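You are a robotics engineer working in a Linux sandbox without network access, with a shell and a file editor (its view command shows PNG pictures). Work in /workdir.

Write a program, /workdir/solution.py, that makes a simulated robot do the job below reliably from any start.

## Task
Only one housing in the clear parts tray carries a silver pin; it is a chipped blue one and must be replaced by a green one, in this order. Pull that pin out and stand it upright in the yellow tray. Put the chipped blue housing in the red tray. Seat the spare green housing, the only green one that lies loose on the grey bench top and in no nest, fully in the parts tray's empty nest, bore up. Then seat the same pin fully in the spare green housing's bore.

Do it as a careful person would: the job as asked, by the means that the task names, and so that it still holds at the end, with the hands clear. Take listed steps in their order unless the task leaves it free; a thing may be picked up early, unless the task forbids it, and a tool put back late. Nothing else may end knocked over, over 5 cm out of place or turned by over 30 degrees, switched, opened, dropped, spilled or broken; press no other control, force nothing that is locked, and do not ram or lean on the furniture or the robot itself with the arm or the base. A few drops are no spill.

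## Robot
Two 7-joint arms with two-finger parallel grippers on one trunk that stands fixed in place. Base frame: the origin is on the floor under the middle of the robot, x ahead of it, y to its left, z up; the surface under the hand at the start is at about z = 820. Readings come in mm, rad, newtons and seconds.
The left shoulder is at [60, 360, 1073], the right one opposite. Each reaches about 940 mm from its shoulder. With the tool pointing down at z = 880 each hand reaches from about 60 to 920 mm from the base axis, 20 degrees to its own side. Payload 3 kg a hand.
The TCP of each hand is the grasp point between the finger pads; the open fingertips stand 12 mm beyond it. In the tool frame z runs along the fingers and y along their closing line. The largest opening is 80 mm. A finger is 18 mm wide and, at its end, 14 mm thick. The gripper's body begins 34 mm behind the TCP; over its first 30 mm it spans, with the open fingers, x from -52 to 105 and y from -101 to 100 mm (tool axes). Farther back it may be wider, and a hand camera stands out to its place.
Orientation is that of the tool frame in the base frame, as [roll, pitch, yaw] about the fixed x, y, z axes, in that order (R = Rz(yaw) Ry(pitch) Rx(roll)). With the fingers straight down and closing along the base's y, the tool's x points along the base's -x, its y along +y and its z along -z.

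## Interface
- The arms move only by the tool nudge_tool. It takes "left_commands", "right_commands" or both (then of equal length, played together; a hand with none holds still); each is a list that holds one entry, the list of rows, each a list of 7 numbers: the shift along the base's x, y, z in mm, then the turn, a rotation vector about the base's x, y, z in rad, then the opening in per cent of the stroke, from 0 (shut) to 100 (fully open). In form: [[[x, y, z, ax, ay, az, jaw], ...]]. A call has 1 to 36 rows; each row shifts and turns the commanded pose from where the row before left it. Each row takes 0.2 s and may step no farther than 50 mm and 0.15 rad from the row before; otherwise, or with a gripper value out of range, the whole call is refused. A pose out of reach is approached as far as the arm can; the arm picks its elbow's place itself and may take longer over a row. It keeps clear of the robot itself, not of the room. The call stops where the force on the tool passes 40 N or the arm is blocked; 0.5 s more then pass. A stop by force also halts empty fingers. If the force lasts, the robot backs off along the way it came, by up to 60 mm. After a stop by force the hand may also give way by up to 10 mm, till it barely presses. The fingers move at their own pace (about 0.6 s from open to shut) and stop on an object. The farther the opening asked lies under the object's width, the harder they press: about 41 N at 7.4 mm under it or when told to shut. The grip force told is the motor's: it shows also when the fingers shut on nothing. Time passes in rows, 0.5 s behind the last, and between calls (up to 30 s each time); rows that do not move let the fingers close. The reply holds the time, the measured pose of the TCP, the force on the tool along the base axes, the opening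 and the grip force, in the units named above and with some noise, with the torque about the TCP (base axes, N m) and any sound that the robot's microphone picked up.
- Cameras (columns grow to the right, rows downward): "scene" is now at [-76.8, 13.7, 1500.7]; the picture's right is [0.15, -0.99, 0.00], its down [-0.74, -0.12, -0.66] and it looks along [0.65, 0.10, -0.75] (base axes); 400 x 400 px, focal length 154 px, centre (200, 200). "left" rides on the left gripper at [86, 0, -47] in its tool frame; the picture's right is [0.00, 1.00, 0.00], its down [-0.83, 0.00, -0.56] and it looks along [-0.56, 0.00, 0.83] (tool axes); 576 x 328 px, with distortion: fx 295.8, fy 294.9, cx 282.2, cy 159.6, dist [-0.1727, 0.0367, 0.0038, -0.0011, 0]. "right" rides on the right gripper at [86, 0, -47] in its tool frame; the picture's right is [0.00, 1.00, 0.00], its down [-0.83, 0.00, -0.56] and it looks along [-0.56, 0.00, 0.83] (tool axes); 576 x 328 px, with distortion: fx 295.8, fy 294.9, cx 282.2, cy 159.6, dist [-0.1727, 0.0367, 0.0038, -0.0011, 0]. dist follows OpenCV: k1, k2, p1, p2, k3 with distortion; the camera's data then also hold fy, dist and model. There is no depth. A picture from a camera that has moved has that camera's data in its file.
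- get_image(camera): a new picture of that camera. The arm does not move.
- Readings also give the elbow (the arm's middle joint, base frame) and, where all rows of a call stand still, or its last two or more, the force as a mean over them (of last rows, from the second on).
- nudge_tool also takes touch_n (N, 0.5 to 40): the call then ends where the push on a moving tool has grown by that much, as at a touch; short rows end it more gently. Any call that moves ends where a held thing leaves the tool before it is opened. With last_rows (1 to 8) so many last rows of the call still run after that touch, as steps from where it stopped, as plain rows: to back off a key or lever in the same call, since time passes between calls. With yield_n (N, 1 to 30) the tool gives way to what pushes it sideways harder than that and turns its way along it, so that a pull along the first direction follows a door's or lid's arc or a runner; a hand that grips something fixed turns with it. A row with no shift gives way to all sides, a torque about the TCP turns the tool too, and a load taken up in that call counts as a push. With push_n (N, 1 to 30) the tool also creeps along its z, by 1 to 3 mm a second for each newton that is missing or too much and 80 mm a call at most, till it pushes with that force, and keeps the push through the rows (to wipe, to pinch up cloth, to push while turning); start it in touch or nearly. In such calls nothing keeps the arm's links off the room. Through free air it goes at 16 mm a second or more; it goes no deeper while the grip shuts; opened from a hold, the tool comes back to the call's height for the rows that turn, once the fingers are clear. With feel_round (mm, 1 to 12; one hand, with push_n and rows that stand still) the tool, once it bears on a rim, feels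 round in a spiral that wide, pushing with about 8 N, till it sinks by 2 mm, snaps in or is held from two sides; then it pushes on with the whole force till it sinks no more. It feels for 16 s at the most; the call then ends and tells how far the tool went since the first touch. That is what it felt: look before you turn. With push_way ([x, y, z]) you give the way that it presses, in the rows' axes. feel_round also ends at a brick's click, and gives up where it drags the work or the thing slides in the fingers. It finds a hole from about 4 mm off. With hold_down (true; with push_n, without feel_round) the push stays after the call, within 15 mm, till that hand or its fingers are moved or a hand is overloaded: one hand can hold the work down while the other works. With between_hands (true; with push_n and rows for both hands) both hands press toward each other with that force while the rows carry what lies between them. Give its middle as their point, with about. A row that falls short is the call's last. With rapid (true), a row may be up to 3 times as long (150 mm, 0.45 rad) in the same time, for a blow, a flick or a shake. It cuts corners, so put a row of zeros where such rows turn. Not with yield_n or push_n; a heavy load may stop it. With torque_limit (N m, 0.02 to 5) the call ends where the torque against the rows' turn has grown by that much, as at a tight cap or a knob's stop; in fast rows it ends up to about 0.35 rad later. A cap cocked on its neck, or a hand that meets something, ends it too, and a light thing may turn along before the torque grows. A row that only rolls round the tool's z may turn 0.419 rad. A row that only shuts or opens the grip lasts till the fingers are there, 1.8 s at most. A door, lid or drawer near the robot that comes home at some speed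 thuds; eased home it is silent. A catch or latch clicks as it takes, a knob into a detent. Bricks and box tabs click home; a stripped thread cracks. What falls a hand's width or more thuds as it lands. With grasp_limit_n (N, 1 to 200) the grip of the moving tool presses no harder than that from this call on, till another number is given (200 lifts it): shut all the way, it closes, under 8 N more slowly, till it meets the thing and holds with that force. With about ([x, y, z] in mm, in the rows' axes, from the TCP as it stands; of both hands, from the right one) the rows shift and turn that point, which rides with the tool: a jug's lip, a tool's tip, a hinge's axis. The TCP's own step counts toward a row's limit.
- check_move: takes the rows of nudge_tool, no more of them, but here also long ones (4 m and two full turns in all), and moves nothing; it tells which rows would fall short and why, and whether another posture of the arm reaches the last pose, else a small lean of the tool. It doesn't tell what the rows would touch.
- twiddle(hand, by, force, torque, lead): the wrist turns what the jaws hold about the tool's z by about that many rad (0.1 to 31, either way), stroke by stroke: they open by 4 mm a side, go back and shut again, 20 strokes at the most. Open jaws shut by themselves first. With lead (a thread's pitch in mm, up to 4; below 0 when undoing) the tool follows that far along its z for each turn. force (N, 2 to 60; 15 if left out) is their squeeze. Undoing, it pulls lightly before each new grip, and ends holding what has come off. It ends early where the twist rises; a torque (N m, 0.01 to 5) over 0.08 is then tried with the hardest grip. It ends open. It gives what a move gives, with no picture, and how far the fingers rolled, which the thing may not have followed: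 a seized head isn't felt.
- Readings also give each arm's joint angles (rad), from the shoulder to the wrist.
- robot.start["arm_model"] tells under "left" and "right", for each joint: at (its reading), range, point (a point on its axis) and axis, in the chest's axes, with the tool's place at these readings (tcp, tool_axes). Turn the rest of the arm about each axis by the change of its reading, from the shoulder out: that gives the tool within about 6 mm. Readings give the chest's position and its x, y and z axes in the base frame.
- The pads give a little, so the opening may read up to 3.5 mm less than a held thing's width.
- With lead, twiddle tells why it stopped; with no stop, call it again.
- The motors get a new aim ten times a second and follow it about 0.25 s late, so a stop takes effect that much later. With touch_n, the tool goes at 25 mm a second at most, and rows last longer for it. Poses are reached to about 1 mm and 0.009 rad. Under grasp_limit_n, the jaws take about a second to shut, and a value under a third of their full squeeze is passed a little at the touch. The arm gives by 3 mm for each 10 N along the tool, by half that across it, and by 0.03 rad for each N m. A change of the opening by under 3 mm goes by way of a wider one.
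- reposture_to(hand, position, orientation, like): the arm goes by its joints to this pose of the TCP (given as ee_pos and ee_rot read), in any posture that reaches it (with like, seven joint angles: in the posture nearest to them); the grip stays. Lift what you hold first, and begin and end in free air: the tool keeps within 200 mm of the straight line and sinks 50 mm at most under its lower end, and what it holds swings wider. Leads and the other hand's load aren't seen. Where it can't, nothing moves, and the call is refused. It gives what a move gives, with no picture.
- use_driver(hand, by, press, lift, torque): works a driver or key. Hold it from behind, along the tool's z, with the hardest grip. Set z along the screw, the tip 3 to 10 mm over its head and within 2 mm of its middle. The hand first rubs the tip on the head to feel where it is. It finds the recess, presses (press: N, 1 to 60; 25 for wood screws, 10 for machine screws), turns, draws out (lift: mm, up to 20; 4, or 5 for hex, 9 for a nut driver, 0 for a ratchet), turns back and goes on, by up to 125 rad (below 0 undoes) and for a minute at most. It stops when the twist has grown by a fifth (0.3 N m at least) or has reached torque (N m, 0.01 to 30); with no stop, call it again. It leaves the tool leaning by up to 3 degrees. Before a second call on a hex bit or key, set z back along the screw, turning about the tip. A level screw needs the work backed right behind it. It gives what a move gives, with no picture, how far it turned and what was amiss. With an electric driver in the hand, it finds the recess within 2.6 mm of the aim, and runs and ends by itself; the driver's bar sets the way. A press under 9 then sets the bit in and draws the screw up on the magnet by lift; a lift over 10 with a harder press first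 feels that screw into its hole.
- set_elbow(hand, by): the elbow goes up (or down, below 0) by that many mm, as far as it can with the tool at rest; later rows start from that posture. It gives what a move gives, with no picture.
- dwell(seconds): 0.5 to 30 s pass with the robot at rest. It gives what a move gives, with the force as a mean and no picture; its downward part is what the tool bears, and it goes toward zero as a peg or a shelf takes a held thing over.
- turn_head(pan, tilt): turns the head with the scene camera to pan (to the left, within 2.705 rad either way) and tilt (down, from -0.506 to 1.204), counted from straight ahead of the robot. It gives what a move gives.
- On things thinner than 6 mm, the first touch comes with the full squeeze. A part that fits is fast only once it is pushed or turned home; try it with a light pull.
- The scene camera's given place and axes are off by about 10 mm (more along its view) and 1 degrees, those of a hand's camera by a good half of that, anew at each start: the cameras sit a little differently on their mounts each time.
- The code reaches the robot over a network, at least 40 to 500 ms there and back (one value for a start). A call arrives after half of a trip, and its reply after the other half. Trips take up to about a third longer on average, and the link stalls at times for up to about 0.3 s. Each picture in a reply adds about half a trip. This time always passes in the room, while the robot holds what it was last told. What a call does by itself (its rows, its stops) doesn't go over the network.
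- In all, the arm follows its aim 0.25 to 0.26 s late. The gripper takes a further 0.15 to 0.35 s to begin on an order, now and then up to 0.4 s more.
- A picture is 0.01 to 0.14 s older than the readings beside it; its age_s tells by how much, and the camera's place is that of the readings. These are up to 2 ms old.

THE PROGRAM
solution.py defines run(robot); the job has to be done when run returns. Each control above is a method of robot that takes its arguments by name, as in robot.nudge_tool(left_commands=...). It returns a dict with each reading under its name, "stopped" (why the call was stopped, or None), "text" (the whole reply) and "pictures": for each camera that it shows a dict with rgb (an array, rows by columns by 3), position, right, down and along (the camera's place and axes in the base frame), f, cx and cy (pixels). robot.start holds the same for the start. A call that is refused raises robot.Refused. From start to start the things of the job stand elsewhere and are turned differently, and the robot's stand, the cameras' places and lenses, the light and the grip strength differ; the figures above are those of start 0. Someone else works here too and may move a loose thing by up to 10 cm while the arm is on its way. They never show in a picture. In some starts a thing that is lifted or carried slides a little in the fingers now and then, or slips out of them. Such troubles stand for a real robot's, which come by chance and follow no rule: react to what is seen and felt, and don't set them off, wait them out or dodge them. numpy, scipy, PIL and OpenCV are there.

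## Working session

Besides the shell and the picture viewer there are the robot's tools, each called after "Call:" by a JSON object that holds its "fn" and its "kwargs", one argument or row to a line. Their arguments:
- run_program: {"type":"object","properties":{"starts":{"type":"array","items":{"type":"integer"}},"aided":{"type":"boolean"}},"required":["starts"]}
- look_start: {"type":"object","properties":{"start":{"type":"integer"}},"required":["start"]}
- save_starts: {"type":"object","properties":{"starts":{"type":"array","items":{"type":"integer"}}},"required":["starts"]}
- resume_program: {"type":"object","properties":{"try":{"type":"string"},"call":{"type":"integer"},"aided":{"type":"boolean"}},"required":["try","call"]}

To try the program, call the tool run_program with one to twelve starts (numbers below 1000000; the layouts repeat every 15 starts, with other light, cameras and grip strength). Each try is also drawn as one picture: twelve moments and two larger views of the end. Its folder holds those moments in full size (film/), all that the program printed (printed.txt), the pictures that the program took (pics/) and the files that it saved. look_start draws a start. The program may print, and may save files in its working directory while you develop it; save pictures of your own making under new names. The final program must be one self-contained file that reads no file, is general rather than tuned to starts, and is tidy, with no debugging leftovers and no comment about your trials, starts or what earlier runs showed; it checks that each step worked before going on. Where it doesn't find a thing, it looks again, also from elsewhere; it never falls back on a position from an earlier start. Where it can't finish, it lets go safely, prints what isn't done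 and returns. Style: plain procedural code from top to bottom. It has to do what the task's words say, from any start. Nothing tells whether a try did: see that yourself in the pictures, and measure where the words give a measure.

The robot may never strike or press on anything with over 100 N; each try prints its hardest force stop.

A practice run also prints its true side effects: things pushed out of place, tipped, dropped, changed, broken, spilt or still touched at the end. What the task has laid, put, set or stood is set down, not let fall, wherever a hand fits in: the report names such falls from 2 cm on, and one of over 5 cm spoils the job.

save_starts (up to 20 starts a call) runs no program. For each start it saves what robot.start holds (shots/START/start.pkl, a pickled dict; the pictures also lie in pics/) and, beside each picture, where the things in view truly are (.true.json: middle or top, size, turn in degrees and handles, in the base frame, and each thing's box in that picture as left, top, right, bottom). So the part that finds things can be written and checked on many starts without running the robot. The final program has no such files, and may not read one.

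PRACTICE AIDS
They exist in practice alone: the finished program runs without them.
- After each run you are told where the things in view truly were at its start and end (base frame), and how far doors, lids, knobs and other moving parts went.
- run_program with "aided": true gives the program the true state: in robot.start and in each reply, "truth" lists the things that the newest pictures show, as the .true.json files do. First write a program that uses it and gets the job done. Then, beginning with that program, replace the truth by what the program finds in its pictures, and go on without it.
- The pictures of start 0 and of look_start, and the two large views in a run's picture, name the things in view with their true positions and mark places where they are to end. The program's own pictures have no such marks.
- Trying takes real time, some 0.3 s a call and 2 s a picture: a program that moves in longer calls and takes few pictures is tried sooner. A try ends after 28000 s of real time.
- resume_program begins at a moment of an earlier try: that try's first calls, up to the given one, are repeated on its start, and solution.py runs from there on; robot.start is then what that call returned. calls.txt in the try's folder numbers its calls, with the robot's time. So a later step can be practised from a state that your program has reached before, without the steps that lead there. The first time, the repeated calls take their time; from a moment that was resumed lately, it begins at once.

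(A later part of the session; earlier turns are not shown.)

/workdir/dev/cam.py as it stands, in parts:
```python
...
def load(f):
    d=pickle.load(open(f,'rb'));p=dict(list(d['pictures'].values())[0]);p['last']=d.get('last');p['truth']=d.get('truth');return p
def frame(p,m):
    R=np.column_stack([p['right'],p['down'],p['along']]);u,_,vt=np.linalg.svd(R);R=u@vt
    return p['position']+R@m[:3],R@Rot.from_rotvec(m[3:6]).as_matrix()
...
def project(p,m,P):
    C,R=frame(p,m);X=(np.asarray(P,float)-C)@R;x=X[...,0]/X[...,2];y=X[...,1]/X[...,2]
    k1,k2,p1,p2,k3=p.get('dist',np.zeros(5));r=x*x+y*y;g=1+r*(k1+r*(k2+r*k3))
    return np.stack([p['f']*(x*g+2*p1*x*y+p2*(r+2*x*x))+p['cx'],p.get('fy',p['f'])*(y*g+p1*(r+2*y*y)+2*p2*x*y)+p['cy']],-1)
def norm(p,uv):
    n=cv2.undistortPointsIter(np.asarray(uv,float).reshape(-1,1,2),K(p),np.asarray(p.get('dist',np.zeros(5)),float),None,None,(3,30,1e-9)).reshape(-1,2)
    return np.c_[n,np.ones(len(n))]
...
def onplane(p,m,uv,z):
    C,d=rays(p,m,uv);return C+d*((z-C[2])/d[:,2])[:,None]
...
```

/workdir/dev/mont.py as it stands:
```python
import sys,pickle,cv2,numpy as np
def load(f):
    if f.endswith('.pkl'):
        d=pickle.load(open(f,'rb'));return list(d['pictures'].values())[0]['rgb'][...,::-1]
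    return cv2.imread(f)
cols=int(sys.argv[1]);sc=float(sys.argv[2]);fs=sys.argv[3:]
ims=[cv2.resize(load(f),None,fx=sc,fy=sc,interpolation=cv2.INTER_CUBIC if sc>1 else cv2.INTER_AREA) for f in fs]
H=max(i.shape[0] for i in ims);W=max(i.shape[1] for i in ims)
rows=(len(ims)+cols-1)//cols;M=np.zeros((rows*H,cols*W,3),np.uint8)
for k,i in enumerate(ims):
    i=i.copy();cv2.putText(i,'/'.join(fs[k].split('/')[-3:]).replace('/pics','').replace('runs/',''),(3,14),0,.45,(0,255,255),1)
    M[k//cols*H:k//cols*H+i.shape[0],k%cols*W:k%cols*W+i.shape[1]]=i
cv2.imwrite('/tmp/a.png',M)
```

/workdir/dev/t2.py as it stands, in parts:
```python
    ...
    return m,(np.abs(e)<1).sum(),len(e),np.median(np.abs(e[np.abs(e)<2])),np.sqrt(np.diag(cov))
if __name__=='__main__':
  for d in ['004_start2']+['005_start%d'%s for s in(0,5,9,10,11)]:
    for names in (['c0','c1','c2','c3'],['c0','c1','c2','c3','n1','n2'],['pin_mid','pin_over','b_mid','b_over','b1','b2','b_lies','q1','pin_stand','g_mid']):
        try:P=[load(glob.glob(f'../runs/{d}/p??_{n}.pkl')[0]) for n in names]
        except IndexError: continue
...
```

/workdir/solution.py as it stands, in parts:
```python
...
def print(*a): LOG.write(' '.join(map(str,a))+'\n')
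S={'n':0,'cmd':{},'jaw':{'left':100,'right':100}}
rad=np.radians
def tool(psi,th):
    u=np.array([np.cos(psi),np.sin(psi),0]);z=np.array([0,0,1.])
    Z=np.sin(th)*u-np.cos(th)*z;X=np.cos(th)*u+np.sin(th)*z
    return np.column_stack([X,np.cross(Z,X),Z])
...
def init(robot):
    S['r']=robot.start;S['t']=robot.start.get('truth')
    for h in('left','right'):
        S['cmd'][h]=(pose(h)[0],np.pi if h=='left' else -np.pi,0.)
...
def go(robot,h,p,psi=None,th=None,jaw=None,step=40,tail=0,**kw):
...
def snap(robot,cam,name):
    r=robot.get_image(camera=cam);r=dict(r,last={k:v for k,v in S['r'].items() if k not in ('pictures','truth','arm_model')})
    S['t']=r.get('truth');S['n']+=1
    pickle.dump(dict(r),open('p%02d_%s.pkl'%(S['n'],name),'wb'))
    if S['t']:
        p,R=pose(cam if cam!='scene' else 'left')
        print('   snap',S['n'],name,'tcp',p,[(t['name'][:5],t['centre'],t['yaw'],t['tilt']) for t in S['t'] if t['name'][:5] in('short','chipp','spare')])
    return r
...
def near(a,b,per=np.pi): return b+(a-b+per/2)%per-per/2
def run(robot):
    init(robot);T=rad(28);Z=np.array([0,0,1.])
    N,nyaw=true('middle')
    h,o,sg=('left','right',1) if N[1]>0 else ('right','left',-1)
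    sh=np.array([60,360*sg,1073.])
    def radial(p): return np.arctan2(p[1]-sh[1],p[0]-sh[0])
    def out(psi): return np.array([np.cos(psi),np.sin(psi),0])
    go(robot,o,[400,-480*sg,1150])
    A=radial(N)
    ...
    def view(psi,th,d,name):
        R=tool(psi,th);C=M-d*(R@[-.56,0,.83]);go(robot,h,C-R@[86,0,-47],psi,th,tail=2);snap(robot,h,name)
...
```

View /tmp/a.png

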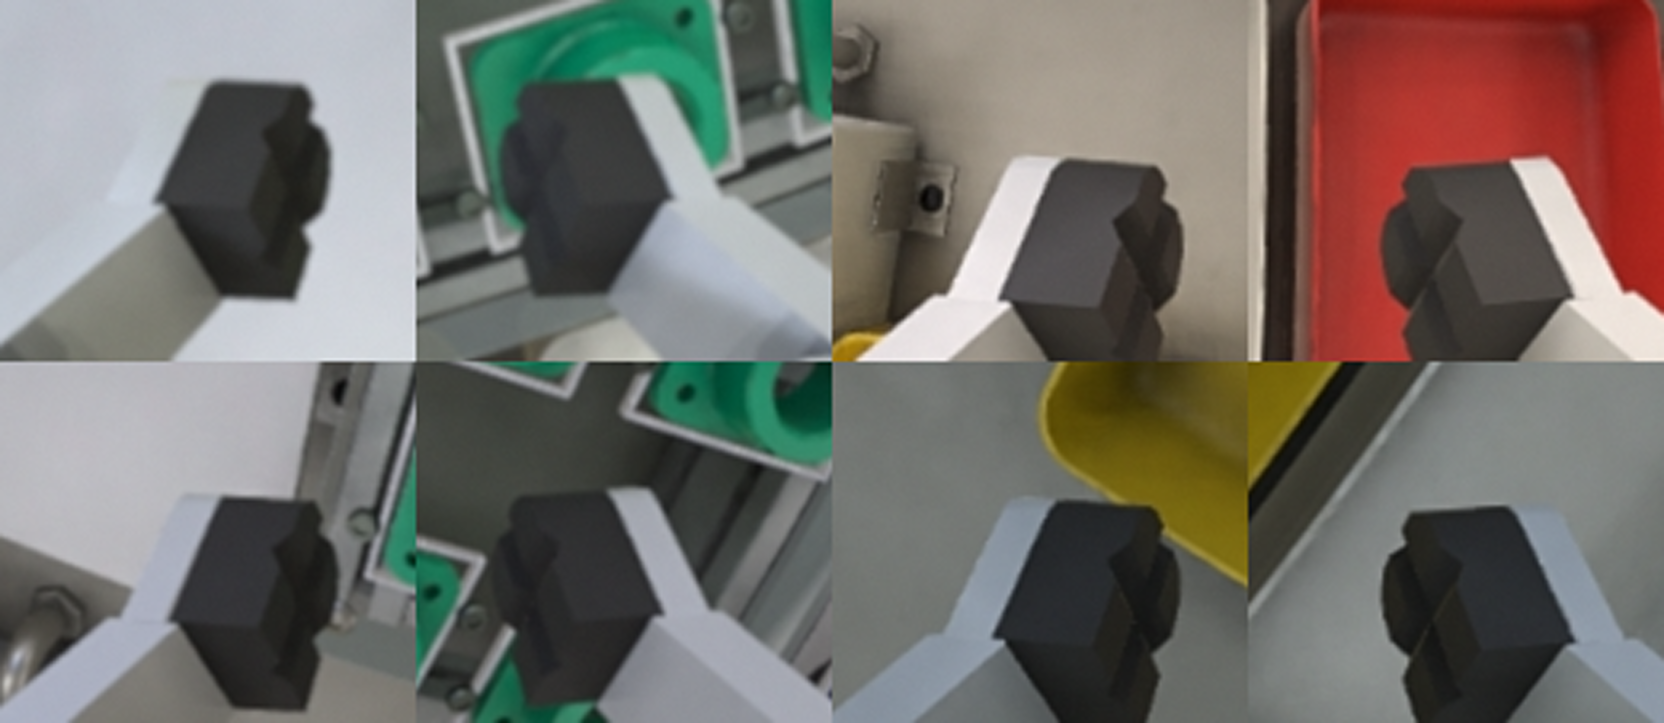

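```bash
cd /workdir/dev; python3 - <<'E'
from cam import *
import glob
for d in ['004_start2']+['005_start%d'%s for s in(0,3,5,9,10,11)]:
    T=[];A=[];ag=[]
    for f in sorted(glob.glob(f'../runs/{d}/p*.pkl')):
        p=load(f);h='right' if d.endswith('t3') else 'left';l=p['last'];R=Rot.from_euler('xyz',l[h+'_ee_rot']).as_matrix()
        C,Rc=frame(p,np.zeros(6));T.append((C-l[h+'_ee_pos'])@R);A.append(Rot.from_matrix(R.T@Rc).as_euler('xyz',degrees=True));ag.append(p['age_s'])
    print(d,np.median(T,0),np.std(T,0),np.median(A,0),np.std(A,0),min(ag),max(ag),p['f'],p['cx'],p['cy'])
for s in range(15):
    d=pickle.load(open(f'../shots/{s}/start.pkl','rb'));o=[]
    for h in('left','right'):
        p=d['pictures'][h];R=Rot.from_euler('xyz',d[h+'_ee_rot']).as_matrix();o+=[(p['position']-d[h+'_ee_pos'])@R,p['f'],p['cx'],p['dist'][0]]
    if s<5:print(*o)
E
```

```text
004_start2 [ 85.81   0.48 -47.98] [0.24 0.33 0.27] [-34.17  -0.02  90.  ] [0.05 0.05 0.04] 0.022 0.053 295.8 282.2 159.6
005_start0 [ 86.27  -0.39 -47.72] [0.22 0.26 0.26] [-34.11  -0.02  89.93] [0.05 0.06 0.04] 0.023 0.052 295.8 282.2 159.6
005_start3 [ 85.47   0.58 -47.05] [0.37 0.22 0.31] [-34.26   0.01  90.12] [0.04 0.05 0.04] 0.019 0.05 295.8 282.2 159.6
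005_start5 [ 85.54  -0.05 -48.02] [0.26 0.33 0.28] [-34.3    0.01  90.06] [0.05 0.06 0.04] 0.099 0.131 295.8 282.2 159.6
005_start9 [ 86.11  -0.51 -47.73] [0.28 0.43 0.29] [-34.19   0.07  89.99] [0.07 0.06 0.04] 0.097 0.126 295.8 282.2 159.6
005_start10 [ 85.84   0.43 -47.78] [0.25 0.2  0.2 ] [-34.23  -0.04  90.  ] [0.07 0.04 0.04] 0.102 0.133 295.8 282.2 159.6
005_start11 [ 86.38   0.35 -47.61] [0.37 0.22 0.25] [-34.25  -0.02  89.95] [0.05 0.05 0.03] 0.022 0.054 295.8 282.2 159.6
[ 85.4    0.44 -47.8 ] 295.8 282.2 -0.1727 [ 85.6   -0.45 -46.6 ] 295.8 282.2 -0.1727
[ 85.6    0.86 -48.1 ] 295.8 282.2 -0.1727 [ 85.3   -0.47 -47.  ] 295.8 282.2 -0.1727
[ 86.    -0.55 -47.8 ] 295.8 282.2 -0.1727 [ 86.2    0.82 -47.2 ] 295.8 282.2 -0.1727
[ 85.    -0.06 -47.8 ] 295.8 282.2 -0.1727 [ 86.    -0.57 -47.2 ] 295.8 282.2 -0.1727
[ 86.     0.65 -47.8 ] 295.8 282.2 -0.1727 [ 85.4   -0.11 -47.3 ] 295.8 282.2 -0.1727
```

```bash
cd /workdir/dev; cat > t3.py <<'E'
from cam import *
import glob,sys,time
def hsv_mask(rgb,lo,hi,smin=90,vmin=35):
    h,s,v=cv2.split(cv2.cvtColor(cv2.GaussianBlur(rgb,(0,0),.8),cv2.COLOR_RGB2HSV));return ((h.astype(int)-lo)%180<=(hi-lo)%180)&(s>smin)&(v>vmin)
def smp(img,uv):
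    uv=uv.astype(np.float32);return cv2.remap(img,uv[...,0],uv[...,1],cv2.INTER_CUBIC,borderMode=cv2.BORDER_REPLICATE)
def edges(p,m,P,T,reach,ridge=False):
    if 'img' not in p:p['img']=cv2.GaussianBlur(p['rgb'].astype(np.float32),(0,0),.7)
    uv=project(p,m,P);t=project(p,m,P+.1*T)-uv;n=np.c_[t[:,1],-t[:,0]]/np.linalg.norm(t,axis=1)[:,None]
    s=np.arange(-reach-2,reach+2.01,.5);pr=smp(p['img'],uv[:,None]+s[None,:,None]*n[:,None])
    if ridge: b=pr.min(2);g=np.minimum(b[:,3:-3]-b[:,6:],b[:,3:-3]-b[:,:-6])*0+np.maximum(2*b[:,3:-3]-b[:,6:]-b[:,:-6],0)
    else: g=np.linalg.norm(pr[:,4:-2]-pr[:,2:-4],axis=2)
    s=s[3:-3];pk=(g[:,1:-1]>=g[:,2:])&(g[:,1:-1]>g[:,:-2]);sc=pk*g[:,1:-1]*np.exp(-.5*(s[1:-1]/reach*1.5)**2)
    k=sc.argmax(1)+1;i=np.arange(len(k));a,b,c=g[i,k-1],g[i,k],g[i,k+1]
    off=s[k]+.5*np.clip(.5*(a-c)/np.minimum(a-2*b+c,-1e-6),-1,1)
    ok=(sc.max(1)>1.5)&(uv[:,0]>4)&(uv[:,0]<571)&(uv[:,1]>4)&(uv[:,1]<323)
    return uv+off[:,None]*n,n,ok*np.sqrt(np.minimum(b/10,1))
a=np.linspace(0,2*np.pi,40,endpoint=False);U=np.c_[np.cos(a),np.sin(a),0*a];V=np.c_[-np.sin(a),np.cos(a),0*a]
def blobs(p,m):
    n,l,st,c=cv2.connectedComponentsWithStats(hsv_mask(p['rgb'],68,88).astype(np.uint8));out=[]
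    for k in range(1,n):
        x,y,w,h,A=st[k]
        if A<250 or x<2 or y<2 or x+w>574 or y+h>326:continue
        Q=onplane(p,m,np.argwhere(l==k)[:,::-1],897)[:,:2].astype(np.float32);(cx,cy),(w,h),_=cv2.minAreaRect(Q)
        if 52<max(w,h)<75 and 42<min(w,h)<68 and cx>700:out.append((cx,cy))
    return np.array(out).reshape(-1,2)
def calib(P,free_r=True):
    m=np.zeros(6);B=[blobs(p,m) for p in P];C=[]
    for b in B:
        for c in b:
            if all(np.linalg.norm(c-q)>35 for q in C):C.append(c)
    C=np.array(C);obs=[]
    for k,(p,b) in enumerate(zip(P,B)):
        for c in b:
            j=np.linalg.norm(C-c,axis=1).argmin()
            gx,gy=[cv2.Sobel(cv2.GaussianBlur(p['rgb'].astype(np.float32),(0,0),.8),-1,*o) for o in((1,0),(0,1))]
            g=np.arange(-9,9.1,.75);H=np.array([[c[0]+u,c[1]+v,907] for u in g for v in g]);sc=0
            for r in(13.2,19.3):
                uv=project(p,m,H[:,None]+r*U);t=project(p,m,H[len(H)//2]+r*U+.1*V)-uv[len(H)//2];n=np.c_[t[:,1],-t[:,0]]/np.linalg.norm(t,axis=1)[:,None]
                sc=sc+np.sqrt(np.linalg.norm(smp(gx,uv)*n[:,:1]+smp(gy,uv)*n[:,1:],axis=2)).mean(1)
            obs.append((k,j,project(p,m,H[sc.argmax()])))
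    sig=np.array([4,4,4,.008,.008,.008])
    def cen(x): return np.c_[x[9:].reshape(-1,2),np.full(len(C),x[6])]
    x=np.r_[m,907,13.2,19.3,C.ravel()]
    x=least_squares(lambda x:np.r_[np.concatenate([project(P[k],x[:6],cen(x)[j])-uv for k,j,uv in obs]),.5*x[:6]/sig,x[7]-13.2,x[8]-19.3],x,loss='soft_l1',x_scale='jac').x
    J=[[j for kk,j,_ in obs if kk==k] for k in range(len(P))]
    def pts(x,k):
        c=cen(x)[J[k]];return np.vstack([(c[:,None]+r*U).reshape(-1,3) for r in x[7:9]]),np.tile(V,(2*len(c),1))
    ks=[k for k in range(len(P)) if J[k]]
    for reach in(3,2,1.5):
        E={k:edges(P[k],x[:6],*pts(x,k),reach) for k in ks}
        def res(x): return np.r_[np.concatenate([((project(P[k],x[:6],pts(x,k)[0])-E[k][0])*E[k][1]).sum(1)*E[k][2] for k in ks]),.5*x[:6]/sig]
        r=least_squares(res,x,loss='cauchy',f_scale=.4,x_scale='jac');x=r.x
    return x,np.median(np.abs(r.fun)),[len(j) for j in J],cen(x)
if __name__=='__main__':
  out={}
  for d in ['004_start2']+['005_start%d'%s for s in(0,3,5,9,10,11)]:
    for names in (['c0','c1','c2','c3','n1'],['c0','c1','c2','c3','n1','n2','b1','b2']):
        P=[load(glob.glob(f'../runs/{d}/p??_{n}.pkl')[0]) for n in names]
        t=time.time();x,e,n,c=calib(P);Ny=[t for t in P[0]['truth'] if t['name'].startswith('middle')][0]['top'][1]
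        q=c[np.linalg.norm(c[:,:2]-[772,Ny],axis=1).argmin()]-[772,Ny,0]
        print(d,x[:3],x[3:6]*1000,x[6:9],'%.2f'%e,n,q[:2],'%.1fs'%(time.time()-t));out[d]=x
  pickle.dump(out,open('m.pkl','wb'))
E
python3 t3.py
```

```text
004_start2 [-0.26  4.12 -3.5 ] [-9.14  6.56 -0.52] [906.77  13.57  20.32] 0.29 [0, 6, 8, 4, 5] [-0.16 -0.74] 2.0s
004_start2 [-0.46  4.46 -3.57] [-7.75  7.36 -0.28] [906.94  13.49  20.34] 0.29 [0, 6, 8, 4, 5, 2, 4, 1] [-0.14 -0.74] 3.9s
005_start0 [-4.05 -2.16  1.73] [ 2.77  1.55 -4.72] [907.39  13.89  20.25] 0.29 [7, 4, 5, 3, 5] [ 1.13 -0.05] 4.1s
005_start0 [-4.09 -2.43  1.51] [ 1.83  1.64 -4.99] [907.33  13.74  20.28] 0.32 [7, 4, 5, 3, 5, 1, 4, 1] [ 1.13 -0.04] 4.2s
005_start3 [-0.53 -1.19 -5.46] [1.53 7.33 2.27] [905.53  13.62  20.4 ] 0.24 [1, 1, 5, 6, 4] [-0.46 -0.54] 2.5s
005_start3 [-0.47 -0.68 -5.35] [3.06 7.05 3.22] [905.52  13.53  20.4 ] 0.27 [1, 1, 5, 6, 4, 3, 3, 1] [-0.63 -0.58] 4.3s
005_start5 [0.64 0.9  4.19] [  3.29 -12.27 -10.8 ] [906.73  13.74  20.35] 0.30 [7, 3, 4, 3, 4] [-0.9   0.31] 4.4s
005_start5 [0.71 0.73 4.23] [  2.76 -12.58 -10.94] [906.67  13.65  20.36] 0.28 [7, 3, 4, 3, 4, 1, 4, 1] [-0.9   0.35] 6.1s
005_start9 [-3.19 -1.05 -6.05] [-5.78 -0.38  0.35] [905.88  13.64  20.4 ] 0.27 [5, 1, 3, 2, 3] [0.28 0.41] 2.5s
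005_start9 [-3.81 -0.41 -6.18] [-3.62  1.44  1.07] [906.12  13.56  20.43] 0.29 [5, 1, 3, 2, 3, 2, 2, 2] [0.32 0.45] 2.8s
005_start10 [ 6.33 -1.09  3.99] [14.81 -5.78  7.07] [907.16  13.88  20.29] 0.29 [7, 4, 5, 4, 5] [-0.22 -0.52] 3.9s
005_start10 [ 6.21 -1.37  3.91] [13.86 -5.4   7.9 ] [907.04  13.79  20.35] 0.32 [7, 4, 5, 4, 5, 1, 4, 1] [-0.06 -0.53] 4.0s
005_start11 [-2.65  0.1   3.11] [ 1.71 -8.76 -6.59] [906.89  13.93  20.22] 0.28 [7, 4, 5, 4, 4] [ 0.67 -1.1 ] 3.2s
005_start11 [-2.51  0.04  2.93] [ 1.51 -9.29 -7.07] [906.79  13.85  20.26] 0.30 [7, 4, 5, 4, 4, 1, 3, 1] [ 0.67 -0.99] 3.9s
```

```bash
cd /workdir/dev; python3 - <<'E'
from cam import *
import glob
M=pickle.load(open('m.pkl','rb'));d='005_start11';m=M[d][:6]
L=lambda n:load(glob.glob(f'../runs/{d}/p??_{n}.pkl')[0])
def crop(n,x,y,w=150,h=130): return cv2.resize(L(n)['rgb'][y:y+h,x:x+w],None,fx=3.6,fy=3.6,interpolation=cv2.INTER_CUBIC)
a=[crop('g_up',215,190),crop('g_over',215,190),crop('q_low',215,190)]
b=[crop('pin_over',215,198),crop('g_in',215,150),crop('n2',215,170)]
cv2.imwrite('/tmp/a.png',np.vstack([np.hstack(a),np.hstack(b)])[...,::-1])
E
```

```text
(no output)
```

View /tmp/a.png

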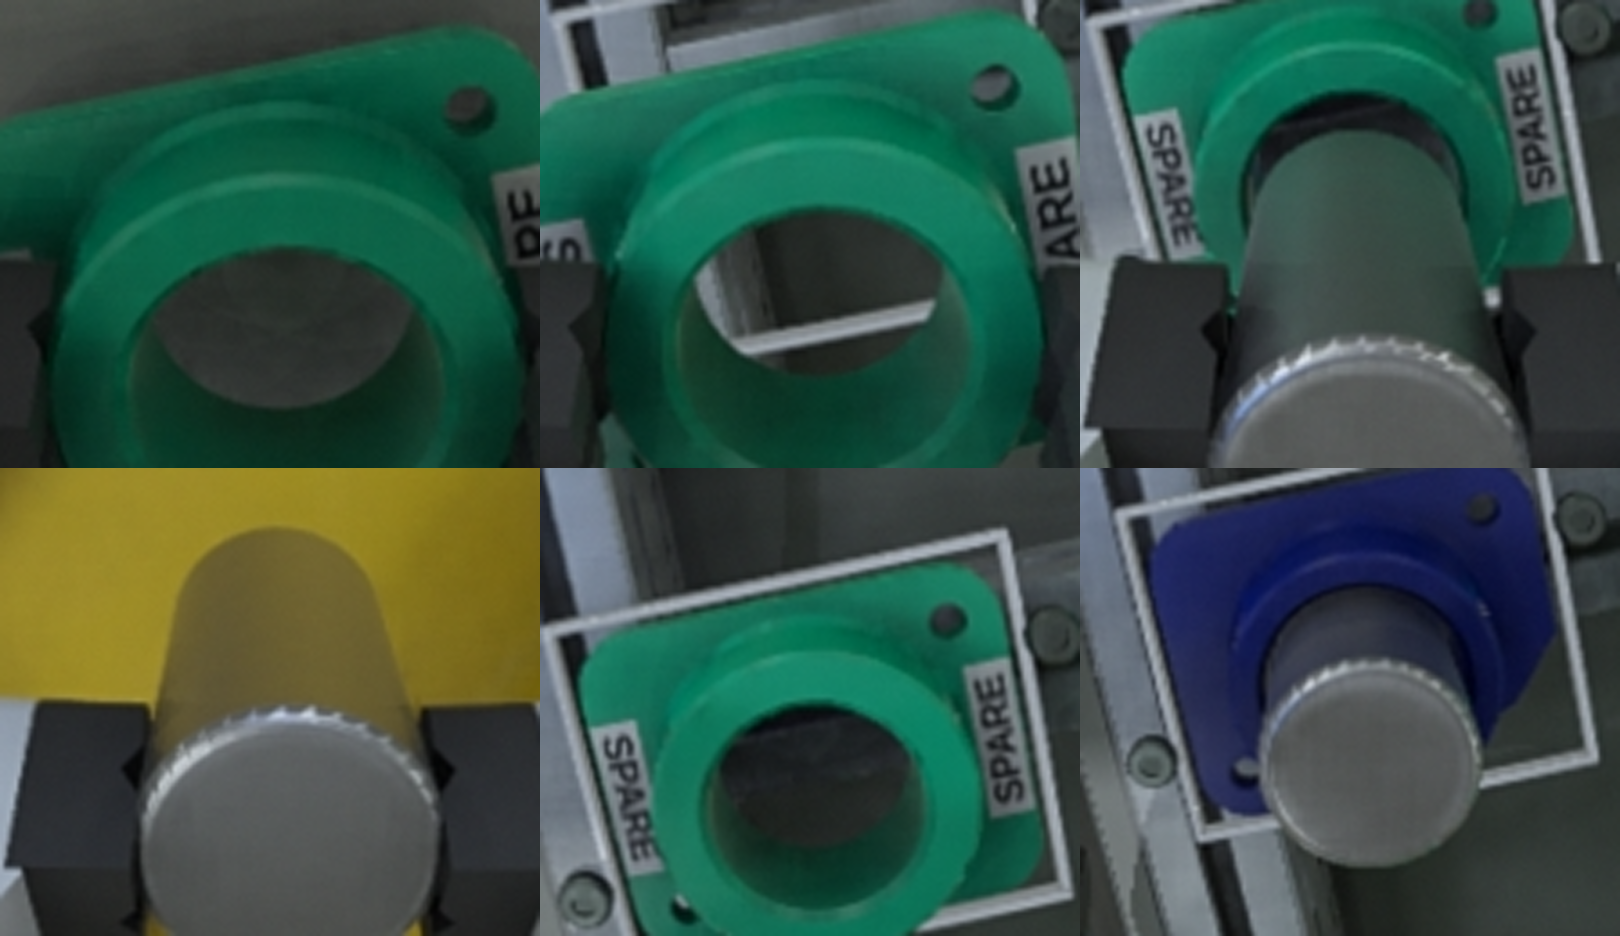

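```bash
cd /workdir/dev; cat > vis.py <<'E'
import cv2
import numpy as np
from scipy.optimize import least_squares
from scipy.spatial.transform import Rotation

UP = np.array([0.0, 0.0, 1.0])


def turn(rotvec):
    return cv2.Rodrigues(np.asarray(rotvec, float))[0]


def unit(v):
    return v / np.maximum(np.linalg.norm(v, axis=-1, keepdims=True), 1e-9)


def cam_pose(view):
    mount = view["mount"]
    return view["position"] + view["axes"] @ mount[:3], view["axes"] @ turn(mount[3:])


def flat(view, points):
    place, axes = cam_pose(view)
    q = (points - place) @ axes
    return q[..., :2] / np.maximum(q[..., 2:], 1.0)


def project(view, points):
    q = flat(view, points)
    x, y = q[..., 0], q[..., 1]
    k1, k2, p1, p2, k3 = view["dist"]
    r = x * x + y * y
    gain = 1 + r * (k1 + r * (k2 + r * k3))
    u = x * gain + 2 * p1 * x * y + p2 * (r + 2 * x * x)
    v = y * gain + p1 * (r + 2 * y * y) + 2 * p2 * x * y
    return np.stack([view["f"] * u + view["cx"], view["fy"] * v + view["cy"]], -1)


def sample(image, pixels):
    pixels = pixels.astype(np.float32)
    return cv2.remap(image, pixels[..., 0], pixels[..., 1], cv2.INTER_CUBIC, borderMode=cv2.BORDER_REPLICATE)


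def in_hull(corners, points):
    hull = cv2.convexHull(corners.astype(np.float32))[:, 0]
    side = np.roll(hull, -1, 0) - hull
    inward = np.c_[-side[:, 1], side[:, 0]]
    return (points @ inward.T >= (hull * inward).sum(1)).all(-1)
E
cat > t4.py <<'E'
from vis import *
import cam,glob,pickle,sys
np.set_printoptions(precision=2,suppress=True,linewidth=170)
CAM_AT={'left':np.array([85.9,0,-47.8]),'right':np.array([85.7,0,-47.1])}
CAM_R=Rotation.from_euler('xyz',[-34.2,0,90],degrees=True).as_matrix()
def load(d,n,m):
    p=cam.load(glob.glob(f'../runs/{d}/p??_{n}.pkl')[0]);h='right' if d.endswith('t3') else 'left'
    p['position'],p['axes']=cam.frame(p,np.zeros(6));p['mount']=m
    p['tool']=p['axes']@CAM_R.T;p['tcp']=p['position']-p['tool']@CAM_AT[h];p['w']=p['last'][h+'_gripper_width']
    f=cv2.GaussianBlur(p['rgb'].astype(np.float32),(0,0),.7);p['f32']=f;p['green']=f[...,1]-f[...,0];p['blue']=f[...,2]-f[...,:2].mean(2);p['dark']=-f.mean(2);p['bright']=f.min(2)
    return p
def circle(r,z,n=48,c=(0,0)):
    a=np.linspace(0,2*np.pi,n,endpoint=False);return np.c_[c[0]+r*np.cos(a),c[1]+r*np.sin(a),np.full(n,z)]
def rrect(a,b,r,z):
    out=[]
    for k,(sx,sy) in enumerate(((1,1),(-1,1),(-1,-1),(1,-1))):
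        t=k*np.pi/2+np.linspace(0,np.pi/2,5);out.append(np.c_[sx*(a-r)+r*np.cos(t),sy*(b-r)+r*np.sin(t)])
    o=[]
    for k in range(4):o+=[out[k],np.linspace(out[k][-1],out[(k+1)%4][0],14)[1:-1]]
    o=np.vstack(o);return np.c_[o,np.full(len(o),z)]
def curves(g):
    a,b,r,t,R,H,rb,Hb,rb2=g
    return [rrect(a,b,r,0),rrect(a,b,r,t),circle(R,t),circle(R,H),circle(rb,Hb),circle(rb2,0)]
def fingers(v,q):
    o=np.zeros(len(q),bool);w=v['w']/2
    for s in(1,-1):
        for box in([(w-2,14),(w+17,14),(w-2,-11),(w+17,-11)],[(w+6,-7),(w+20,-7),(w+10,-40),(w+30,-40)]):
            P=np.array([(x,s*y,z) for x in(-12,12) for y,z in box]);o|=in_hull(flat(v,v['tcp']+P@v['tool'].T),q)
    return o
def sil(v,C):
    F=[flat(v,c) for c in C];q=np.vstack(F);t=np.vstack([np.roll(f,-1,0)-np.roll(f,1,0) for f in F]);n=unit(np.c_[t[:,1],-t[:,0]])
    def cov(p): return (in_hull(np.vstack(F[:2]),p)|in_hull(np.vstack(F[2:4]),p))&~(in_hull(F[4],p)&in_hull(F[5],p))
    s=cov(q-n*.0006).astype(int)-cov(q+n*.0006);far=cov(q-n*.008).astype(int)-cov(q+n*.008)
    return s*(s==far)*~fingers(v,q),n
def find(v,img,uv,n,reach,ridge=False):
    s=np.arange(-reach-2,reach+2.01,.5);pr=sample(img,uv[:,None]+s[None,:,None]*n[:,None])
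    g=2*pr[:,3:-3]-pr[:,6:]-pr[:,:-6] if ridge else pr[:,2:-4]-pr[:,4:-2];s=s[3:-3]
    pk=(g[:,1:-1]>=g[:,2:])&(g[:,1:-1]>g[:,:-2]);sc=pk*g[:,1:-1]*np.exp(-(s[1:-1]/reach)**2)
    k=sc.argmax(1)+1;i=np.arange(len(k));a,b,c=g[i,k-1],g[i,k],g[i,k+1]
    off=s[k]+.5*np.clip(.5*(a-c)/np.minimum(a-2*b+c,-1e-6),-1,1)
    ok=(sc.max(1)>2)&(uv[:,0]>4)&(uv[:,0]<571)&(uv[:,1]>4)&(uv[:,1]<323)
    return uv+off[:,None]*n,ok*np.sqrt(np.clip(b/12,0,1))
if __name__=='__main__':
  M=pickle.load(open('m.pkl','rb'));out={}
  for d in M:
    m=M[d][:6].copy();V=[load(d,n,m) for n in ['c0','c1','c2','c3','n1','n2','b1','b2','pin_pre','pin_up']]
    Ny=[t for t in V[0]['truth'] if t['name'].startswith('middle')][0]['top'][1]
    C=[(x,Ny+y,np.pi/2) for x,y in((772,0),(772,-81),(772,-160),(871,-80),(871,-161),(972,0),(972,-80),(972,-160))]
    x=np.r_[m,887,29,24,7,4,20.3,19.5,13.3,19.5,13.3,np.ravel(C)];x0=x.copy()
    def world(x):
        cs=curves(x[7:16]);return [[c@turn(UP*p[2]).T+[p[0],p[1],x[6]] for c in cs] for p in x[16:].reshape(-1,3)]
    for reach in(4,3,2,1.5):
        W=world(x);E=[]
        for v in V:
            P=np.vstack([np.vstack(w) for w in W]);S=[sil(v,w) for w in W];s=np.concatenate([a for a,_ in S]);n=np.vstack([a for _,a in S])
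            k=np.flatnonzero(s*(np.abs(flat(v,P))<[1.15,.62]).all(1));n=n[k]*s[k,None];uv=project(v,P[k])
            n=project(v,P[k])*0+n
            if len(k)==0:continue
            e,w=find(v,v['green'],uv,n,reach);E.append((v,k[w>0],e[w>0],n[w>0],w[w>0]))
        def res(x):
            m[:]=x[:6];P=np.vstack([np.vstack(w) for w in world(x)])
            return np.r_[np.concatenate([((project(v,P[k])-e)*n).sum(1)*w for v,k,e,n,w in E]),(x[7:]-x0[7:])*.05]
        r=least_squares(res,x,loss='cauchy',f_scale=.3,x_scale='jac',max_nfev=12);x=r.x;m[:]=x[:6]
    print(d,x[:3],x[3:6]*1000,x[6:16],'%.2f'%np.median(np.abs(r.fun)),len(r.fun),x[16:18]-[772,Ny]);out[d]=x
  pickle.dump(out,open('m2.pkl','wb'))
E
time python3 t4.py
```

```text
004_start2 [-0.55  4.3  -3.26] [-8.31  7.76 -0.28] [888.89  28.75  23.85   7.82   2.78  20.19  17.97  13.58  17.84  13.09] 0.24 4766 [-0.19 -0.85]
005_start0 [-4.4  -2.51  1.4 ] [ 1.46  2.65 -5.87] [888.98  28.83  23.86   8.12   3.69  20.09  18.74  13.57  18.21  13.17] 0.20 4604 [ 0.96 -0.06]
005_start3 [-0.81 -0.83 -5.16] [2.93 8.27 1.91] [887.78  28.77  23.85   7.86   3.06  20.17  18.14  13.75  17.93  12.97] 0.23 4090 [-0.52 -0.56]
005_start5 [1.56 0.25 4.54] [  1.07 -15.15 -11.31] [888.37  28.76  23.83   7.97   3.27  20.13  18.34  13.59  18.1   13.06] 0.21 4524 [-0.97 -0.05]
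005_start9 [-3.73 -0.46 -5.93] [-3.8   1.45  1.44] [887.48  28.78  23.77   7.89   3.85  20.1   19.03  13.66  18.59  13.36] 0.28 3625 [0.1  0.27]
005_start10 [ 6.56 -1.73  3.88] [12.7  -6.31  7.98] [888.8   28.87  23.89   8.18   3.48  20.23  18.38  13.6   18.16  13.08] 0.20 4741 [-0.11 -0.73]
005_start11 [-2.6  -0.19  2.56] [ 0.46 -9.09 -7.5 ] [888.46  28.79  23.79   7.95   3.54  20.14  18.59  13.64  18.23  13.14] 0.20 4835 [ 0.47 -1.05]
real	0m53.945s
user	1m11.647s
sys	0m0.281s
```

```bash
cd /workdir/dev; cat > t5.py <<'E'
from t4 import *
M=pickle.load(open('m2.pkl','rb'));ims=[]
def lines(v,g):
    xa,ya,zb,yb,sa,sb=g;P=[];t=np.linspace(1.5,14,12);u=np.linspace(1.5,12,12)
    for s in(1,-1):
        P.append(np.c_[xa+0*t,s*(v['w']/2+ya+sa*t),zb+t]);P.append(np.c_[xa-u,s*(v['w']/2+yb+sb*u),zb+0*u])
    return [v['tcp']+p@v['tool'].T for p in P]
for d in M:
    m=M[d][:6].copy();V=[load(d,n,m) for n in ['c1','c2','n1','n2','b1','b2','pin_pre','pin_up','b_up','b_over']]
    g=np.array([8.8,10,-9,10,0,0.])
    for reach in(8,4,2,1.5):
        E=[]
        for v in V:
            N=[];U=[]
            for k,P in enumerate(lines(v,g)):
                uv=project(v,P);t=unit(np.gradient(uv,axis=0));n=np.c_[t[:,1],-t[:,0]];n*=np.sign(n[:,:1])*(1 if k<2 else -1);N.append(n);U.append(uv)
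            n=np.vstack(N);e,w=find(v,v['dark'],np.vstack(U),n,reach);E.append((v,e,n,w))
        r=least_squares(lambda g:np.r_[np.concatenate([((project(v,np.vstack(lines(v,g)))-e)*n).sum(1)*w for v,e,n,w in E]),g[4:]*1e3,(g[1]-g[3])*1e2],g,loss='cauchy',f_scale=.3);g=r.x
    v,e,n,w=E[2];rr=((project(v,np.vstack(lines(v,g)))-e)*n).sum(1).reshape(4,-1).mean(1)
    print(d,g[:3],'%.2f'%np.median(np.abs(r.fun)),rr)
E
python3 t5.py
```

```text
004_start2 [ 8.86  9.2  -9.35] 0.02 [-0.14 -0.07  0.77  0.22]
005_start0 [11.92  7.95 -8.77] 0.01 [ 0.27 -0.28  0.04  0.29]
005_start3 [ 8.37  9.34 -9.83] 0.00 [-0.04  0.13  0.29  0.11]
005_start5 [ 11.1    7.75 -12.3 ] 0.00 [ 0.12 -0.33  1.17  0.15]
005_start9 [ 7.58  9.99 -8.39] 0.00 [ 0.32  0.03 -0.56  0.87]
005_start10 [ 11.16   8.59 -11.07] 0.00 [ 0.08 -0.6   1.72 -0.06]
005_start11 [10.37 10.1  24.15] 0.00 [   0.44 -115.39    1.24 -112.22]
```

```bash
cd /workdir/dev; cat > t6.py <<'E'
from t4 import *
M=pickle.load(open('m2.pkl','rb'));ims=[]
def lines(v,g):
    xa,ya,zb,yb,sa,sb=g;P=[];t=np.linspace(0,18,4);u=np.linspace(0,18,4)
    for s in(1,-1):
        P.append(np.c_[xa+0*t,s*(v['w']/2+ya+sa*t),zb+t]);P.append(np.c_[xa-u,s*(v['w']/2+yb+sb*u),zb+0*u])
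    return [v['tcp']+p@v['tool'].T for p in P]
for d in ['004_start2','005_start0','005_start10','005_start11']:
    v=load(d,'n1',M[d][:6]);im=cv2.resize(v['rgb'],None,fx=4,fy=4,interpolation=cv2.INTER_CUBIC)
    for p in project(v,np.vstack(lines(v,[8.8,10,-9,10,0,0]))):cv2.circle(im,tuple(np.round(p*4+1.5).astype(int)),2,(255,0,0),-1)
    ims.append(np.hstack([im[880:,400:760],im[880:,1500:1900]]))
cv2.imwrite('/tmp/a.png',np.vstack([np.hstack(ims[:2]),np.hstack(ims[2:])])[...,::-1])
E
python3 t6.py
```

```text
(no output)
```

View /tmp/a.png

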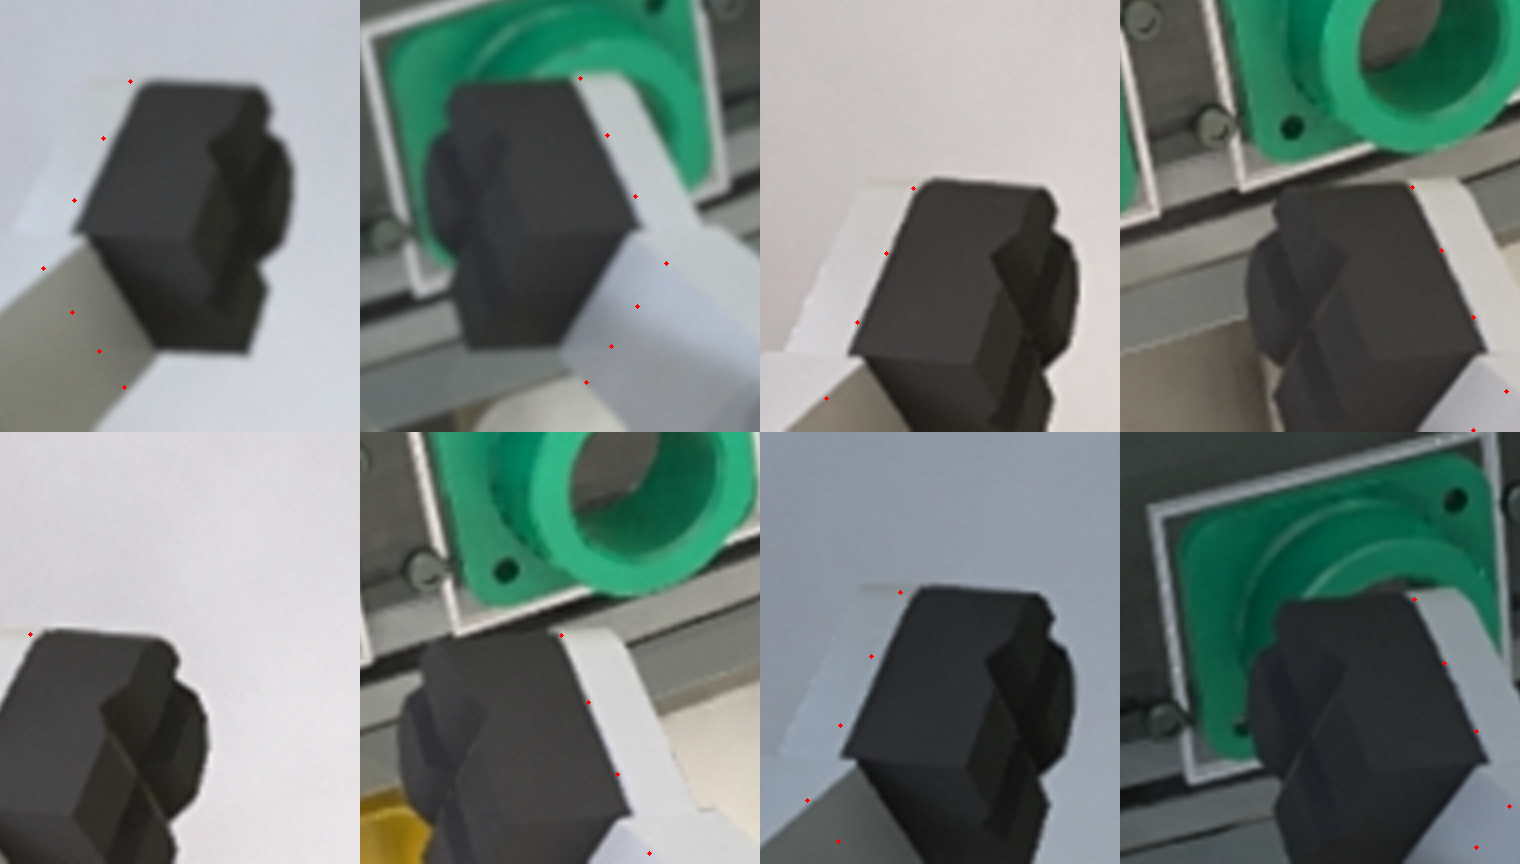

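```bash
cd /workdir/dev; cat > t5.py <<'E'
from t4 import *
M=pickle.load(open('m2.pkl','rb'));ims=[]
def lines(v,g):
    xa,ya,zt,zb,yb=g;P=[];t=np.linspace(-3.5,7,10);u=np.linspace(2.5,7,10);w=v['w']/2
    for s in(1,-1):
        P+=[np.c_[xa+0*t,s*(w+ya+0*t),t],np.c_[xa+0*u,s*(w+u),zt+0*u],np.c_[xa-u,s*(w+yb+0*u),zb+0*u]]
    return [v['tcp']+p@v['tool'].T for p in P]
for d in M:
    m=M[d][:6].copy();V=[load(d,n,m) for n in ['c1','c2','n1','n2','b1','b2','pin_pre','pin_up','b_up','b_over']]
    g=np.array([8.8,9.3,9,-6,8.5])
    for reach in(5,3,2,1.5):
        E=[]
        for v in V:
            N=[];U=[]
            for k,P in enumerate(lines(v,g)):
                uv=project(v,P);t=unit(np.gradient(uv,axis=0));n=np.c_[t[:,1],-t[:,0]]
                n*=-np.sign(n[:,1:]) if k%3==1 else np.sign(n[:,:1])*(1 if k<3 else -1);N.append(n);U.append(uv)
            n=np.vstack(N);e,w=find(v,v['dark'],np.vstack(U),n,reach);E.append((v,e,n,w))
        r=least_squares(lambda g:np.r_[np.concatenate([((project(v,np.vstack(lines(v,g)))-e)*n).sum(1)*w for v,e,n,w in E]),(g[0]-8.8)*1e2,(g[4]-8.5)*1e2],g,loss='cauchy',f_scale=.3);g=r.x
    o=[]
    for v,e,n,w in (E[2],E[7]):o.append((((project(v,np.vstack(lines(v,g)))-e)*n).sum(1)*w).reshape(6,-1).mean(1))
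    print(d,g,'%.2f'%np.median(np.abs(r.fun)),*o)
E
python3 t5.py
```

```text
004_start2 [ 8.8   9.2   9.12 -6.35  7.79] 0.34 [-0.41  0.31 -0.25  0.46 -0.    0.73] [-0.86 -0.37 -1.03 -0.03 -0.07  0.09]
005_start0 [11.88  7.96  7.76 -6.21  8.5 ] 0.32 [ 0.31  0.75 -0.16  0.1  -0.4   1.18] [-0.2   0.    0.17  0.05 -0.09  0.  ]
005_start3 [ 8.37  9.33 10.   -5.56  7.9 ] 0.10 [-0.19 -0.18 -0.19  0.19  0.07  0.17] [-0.09 -0.14 -0.09 -0.01 -0.05 -0.08]
005_start5 [10.24  8.24  8.39 -5.44  8.5 ] 0.27 [-0.04  0.   -0.58  1.13 -0.09  0.34] [-0.01  0.2   0.21  1.48 -0.12  0.55]
005_start9 [10.27  8.24  8.64 -5.09  8.5 ] 0.20 [ 0.24  0.29 -0.01 -1.32 -0.1  -0.28] [ 1.36  0.16  0.03 -0.14 -0.19  0.1 ]
005_start10 [10.07  8.62  8.57 -5.95  8.5 ] 0.09 [-0.68 -0.28 -1.06  0.07 -0.71  0.  ] [ 0.    0.05  0.    0.   -0.27  0.  ]
005_start11 [ 8.8   9.98  9.83 -5.98  8.5 ] 0.06 [-0.01  0.05  0.07  0.   -0.21  0.  ] [ 0.08  0.18 -0.22  0.   -0.15 -0.14]
```

```bash
cd /workdir; cp solution.py dev/explore2.py; python3 - <<'E'
s=open('solution.py').read()
s=s[:s.index('def run(robot)')]+'''
def rows_to(h,way):
    p0,a0,t0=S['cmd'][h];rows=[]
    for p,psi,th in way:
        p=np.array(p,float);n=int(max(1,np.ceil(np.linalg.norm(p-p0)/80),np.ceil(np.hypot(psi-a0,th-t0)/.3)))
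        Rs=[tool(a0+(psi-a0)*k/n,t0+(th-t0)*k/n) for k in range(n+1)]
        rows+=[[*map(float,(p-p0)/n),*map(float,Rot.from_matrix(Rs[k+1]@Rs[k].T).as_rotvec()),100] for k in range(n)];p0,a0,t0=p,psi,th
    return rows
def run(robot):
    init(robot);T=rad(28)
    go(robot,'right',[330,-520,1120],rad(-60),rad(10))
    go(robot,'left',[380,420,1120],rad(60),rad(10))
    r=robot.turn_head(pan=0,tilt=.8);snap(robot,'scene','park')
    go(robot,'left',[520,80,980],0,T)
    texts=set()
    for x in (230,290,360,440):
        for y in (-260,-100,60,150,220,300):
            o=''
            for a in range(-60,301,20):
                r=robot.check_move(left_commands=[rows_to('left',[([x,y,960],rad(a),T),([x,y,841],rad(a),T)])])
                t=r['text'];o+='.' if 'short' in t or 'not ' in t else '#'
                if len(texts)<6 and t[:25] not in texts: texts.add(t[:25]);print('   TEXT',x,y,a,r)
            print('MAP',x,y,o)
    for k in range(4):
        r=robot.dwell(seconds=.5);S['r']=r;q=robot.get_image(camera='left');print('still',r['left_ee_pos'],q['pictures']['left']['position'])
    for d in ([.5,0,0],[.5,0,0],[0,.5,0],[0,.5,0],[-.5,-.5,0],[0,0,-2],[0,0,-2],[0,0,-2],[0,0,-2]):
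        go(robot,'left',S['cmd']['left'][0]+d)
'''
open('solution.py','w').write(s)
E
```

```text
(no output)
```

Call:
{"fn": "run_program", "kwargs": {
  "starts": [9]
}}

```text
start 9: the program ran to its end; ended at 89 s after 478 calls; force stops 0; side effects: none; picture: runs/006_start9/film.png
truly, at the start (base frame, mm): short aluminium pin middle [871.0, 29.0, 911.0], turned -90.0 degrees; hold tray top [590.0, 45.0, 822.0], turned -90.0 degrees; chipped bearing housing middle [871.0, 29.0, 898.0], turned -90.0 degrees; reject tray middle [590.0, -235.0, 837.0], turned -90.0 degrees; spare bearing housing middle [246.0, 97.0, 830.0], turned 19.0 degrees; middle left green nest top [871.0, 29.0, 887.0], turned -90.0 degrees; bore top [246.0, 97.0, 820.0], turned 39.0 degrees; camera switch middle [555.0, 325.0, 880.0], turned to 90.0 degrees (shut 0.0, open 90.0); beacon switch middle [555.0, 272.0, 880.0], turned to 90.0 degrees (shut 0.0, open 90.0); recipe dial middle [555.0, 217.0, 880.0], turned to -45.0 degrees (shut -45.0, open 45.0); inspect button middle [555.0, 162.0, 880.0], slid to -0.0 (shut 0.0, open 4.0); aluminium pin middle [533.0, -349.0, 853.0], turned -90.0 degrees; aluminium pin middle [637.0, -349.0, 853.0], turned -90.0 degrees; aluminium pin middle [585.0, -401.0, 853.0], turned -90.0 degrees; bearing housing middle [772.0, -236.0, 898.0], turned -91.0 degrees; pin block middle [585.0, -375.0, 832.0], turned 0.0 degrees
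truly, at the end (base frame, mm): hold tray top [590.0, 45.0, 822.0], turned -90.0 degrees; chipped bearing housing middle [871.0, 29.0, 898.0], turned -90.0 degrees; reject tray middle [590.0, -235.0, 837.0], turned -90.0 degrees; spare bearing housing middle [246.0, 97.0, 830.0], turned 19.0 degrees; middle left green nest top [871.0, 29.0, 887.0], turned -90.0 degrees; bore top [246.0, 97.0, 820.0], turned 39.0 degrees; inspect button middle [555.0, 162.0, 880.0], slid to -0.0 (shut 0.0, open 4.0); hold tray middle [590.0, 45.0, 837.0], turned -90.0 degrees; recipe dial middle [555.0, 217.0, 880.0], turned to -45.0 degrees (shut -45.0, open 45.0); beacon switch middle [555.0, 272.0, 880.0], turned to 90.0 degrees (shut 0.0, open 90.0); pass tray middle [590.0, -95.0, 837.0], turned -90.0 degrees; camera switch middle [555.0, 325.0, 880.0], turned to 90.0 degrees (shut 0.0, open 90.0); bearing housing middle [772.0, -52.0, 897.0], turned -90.0 degrees; laptop power plug middle [540.0, -497.0, 865.0], turned 90.0 degrees; camera data plug middle [540.0, -583.0, 877.0], turned 90.0 degrees; bearing housing middle [772.0, -131.0, 897.0], turned -90.0 degrees
truly, parts that move: camera switch turns from 0 (shut) to 90 (open) degrees: 90 at the start, 90 to 90 on the way, 90 at the end; beacon switch turns from 0 (shut) to 90 (open) degrees: 90 at the start, 90 to 90 on the way, 90 at the end; recipe dial turns from -45 (shut) to 45 (open) degrees: -45 at the start, -45 to -45 on the way, -45 at the end; inspect button slides from 0 (shut) to 4 (open) mm: -0 at the start, -0 to -0 on the way, -0 at the end
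```

```bash
cd /workdir/runs; d=$(ls -d 006*); cut -c1-420 $d/log.txt | sed 's/ q \[.*//' ; python3 ../dev/mont.py 1 2 $d/p01_park.pkl
```

```text
3.8 go r [ 330. -520. 1120.] err [-2.1 -1.1  0.5] [1. 1. 3.] 
7.8 go l [ 380.  420. 1120.] err [-0.7 -0.8 -1.9] [-1. -1. -1.] 
11.8 go l [520.  80. 980.] err [-2.5 -0.4  1. ] [ 1.  4. -1.] 
   TEXT 230 -260 -60 {'stopped': None, 'text': 'every row is in reach', 'every row is in reach': '', 'pictures': {}}
   TEXT 230 -260 -20 {'stopped': None, 'text': 'left hand would fall short: row 8 (row 8: the arm would meet the other arm; short by 60.0 mm and 0.0 rad; no clear posture reaches the last pose from here; it does with the tool turned by [-0.209, -0.122, -0.087] rad about the base axes)', 'left hand would fall short': 'row 8 (row 8: the arm would meet the other arm; short by 60.0 mm and 0.0 rad; no clear posture reache
MAP 230 -260 ##......#########..
MAP 230 -100 ##################.
MAP 230 60 .#################.
MAP 230 150 .....##########....
MAP 230 220 .......########....
MAP 230 300 .........#####.....
MAP 290 -260 ##################.
MAP 290 -100 ##################.
MAP 290 60 ###################
MAP 290 150 ....#############..
MAP 290 220 ......##########...
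MAP 290 300 .......#########...
MAP 360 -260 ##################.
MAP 360 -100 ###################
MAP 360 60 ###################
MAP 360 150 .##################
MAP 360 220 ....###############
MAP 360 300 .....#############.
MAP 440 -260 #######.....######.
MAP 440 -100 ###################
MAP 440 60 ###################
MAP 440 150 ###################
MAP 440 220 ###################
MAP 440 300 ###################
still [517.7, 79.7, 980.5] [ 571.8   80.4 1063. ]
still [517.7, 79.7, 980.5] [ 571.8   80.4 1063. ]
still [517.7, 79.7, 980.5] [ 571.8   80.4 1063. ]
still [517.7, 79.7, 980.5] [ 571.8   80.4 1063. ]
82.2 go l [520.5  80.  980. ] err [-1.5 -0.4  0.4] [-2.  2. -1.] 
83.0 go l [521.  80. 980.] err [-1.1 -0.1  0.5] [-2.  2. -1.] 
83.9 go l [521.   80.5 980. ] err [-1.3 -0.7 -0.6] [-2.  2. -1.] 
84.7 go l [521.  81. 980.] err [-1.2 -1.2 -0.5] [-2.  2. -1.] 
85.6 go l [520.5  80.5 980. ] err [-0.7 -0.7 -0.5] [-2.  2. -1.] 
86.4 go l [520.5  80.5 978. ] err [-1.1 -0.8 -1.3] [-2.  2. -1.] 
87.3 go l [520.5  80.5 976. ] err [-1.1 -0.9 -0.7] [-2.  2. -1.] 
88.1 go l [520.5  80.5 974. ] err [-1.1 -0.9 -0.4] [-2.  2. -1.] 
89.0 go l [520.5  80.5 972. ] err [-0.7 -0.9 -1.2] [-2.  2.  1.] 
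```

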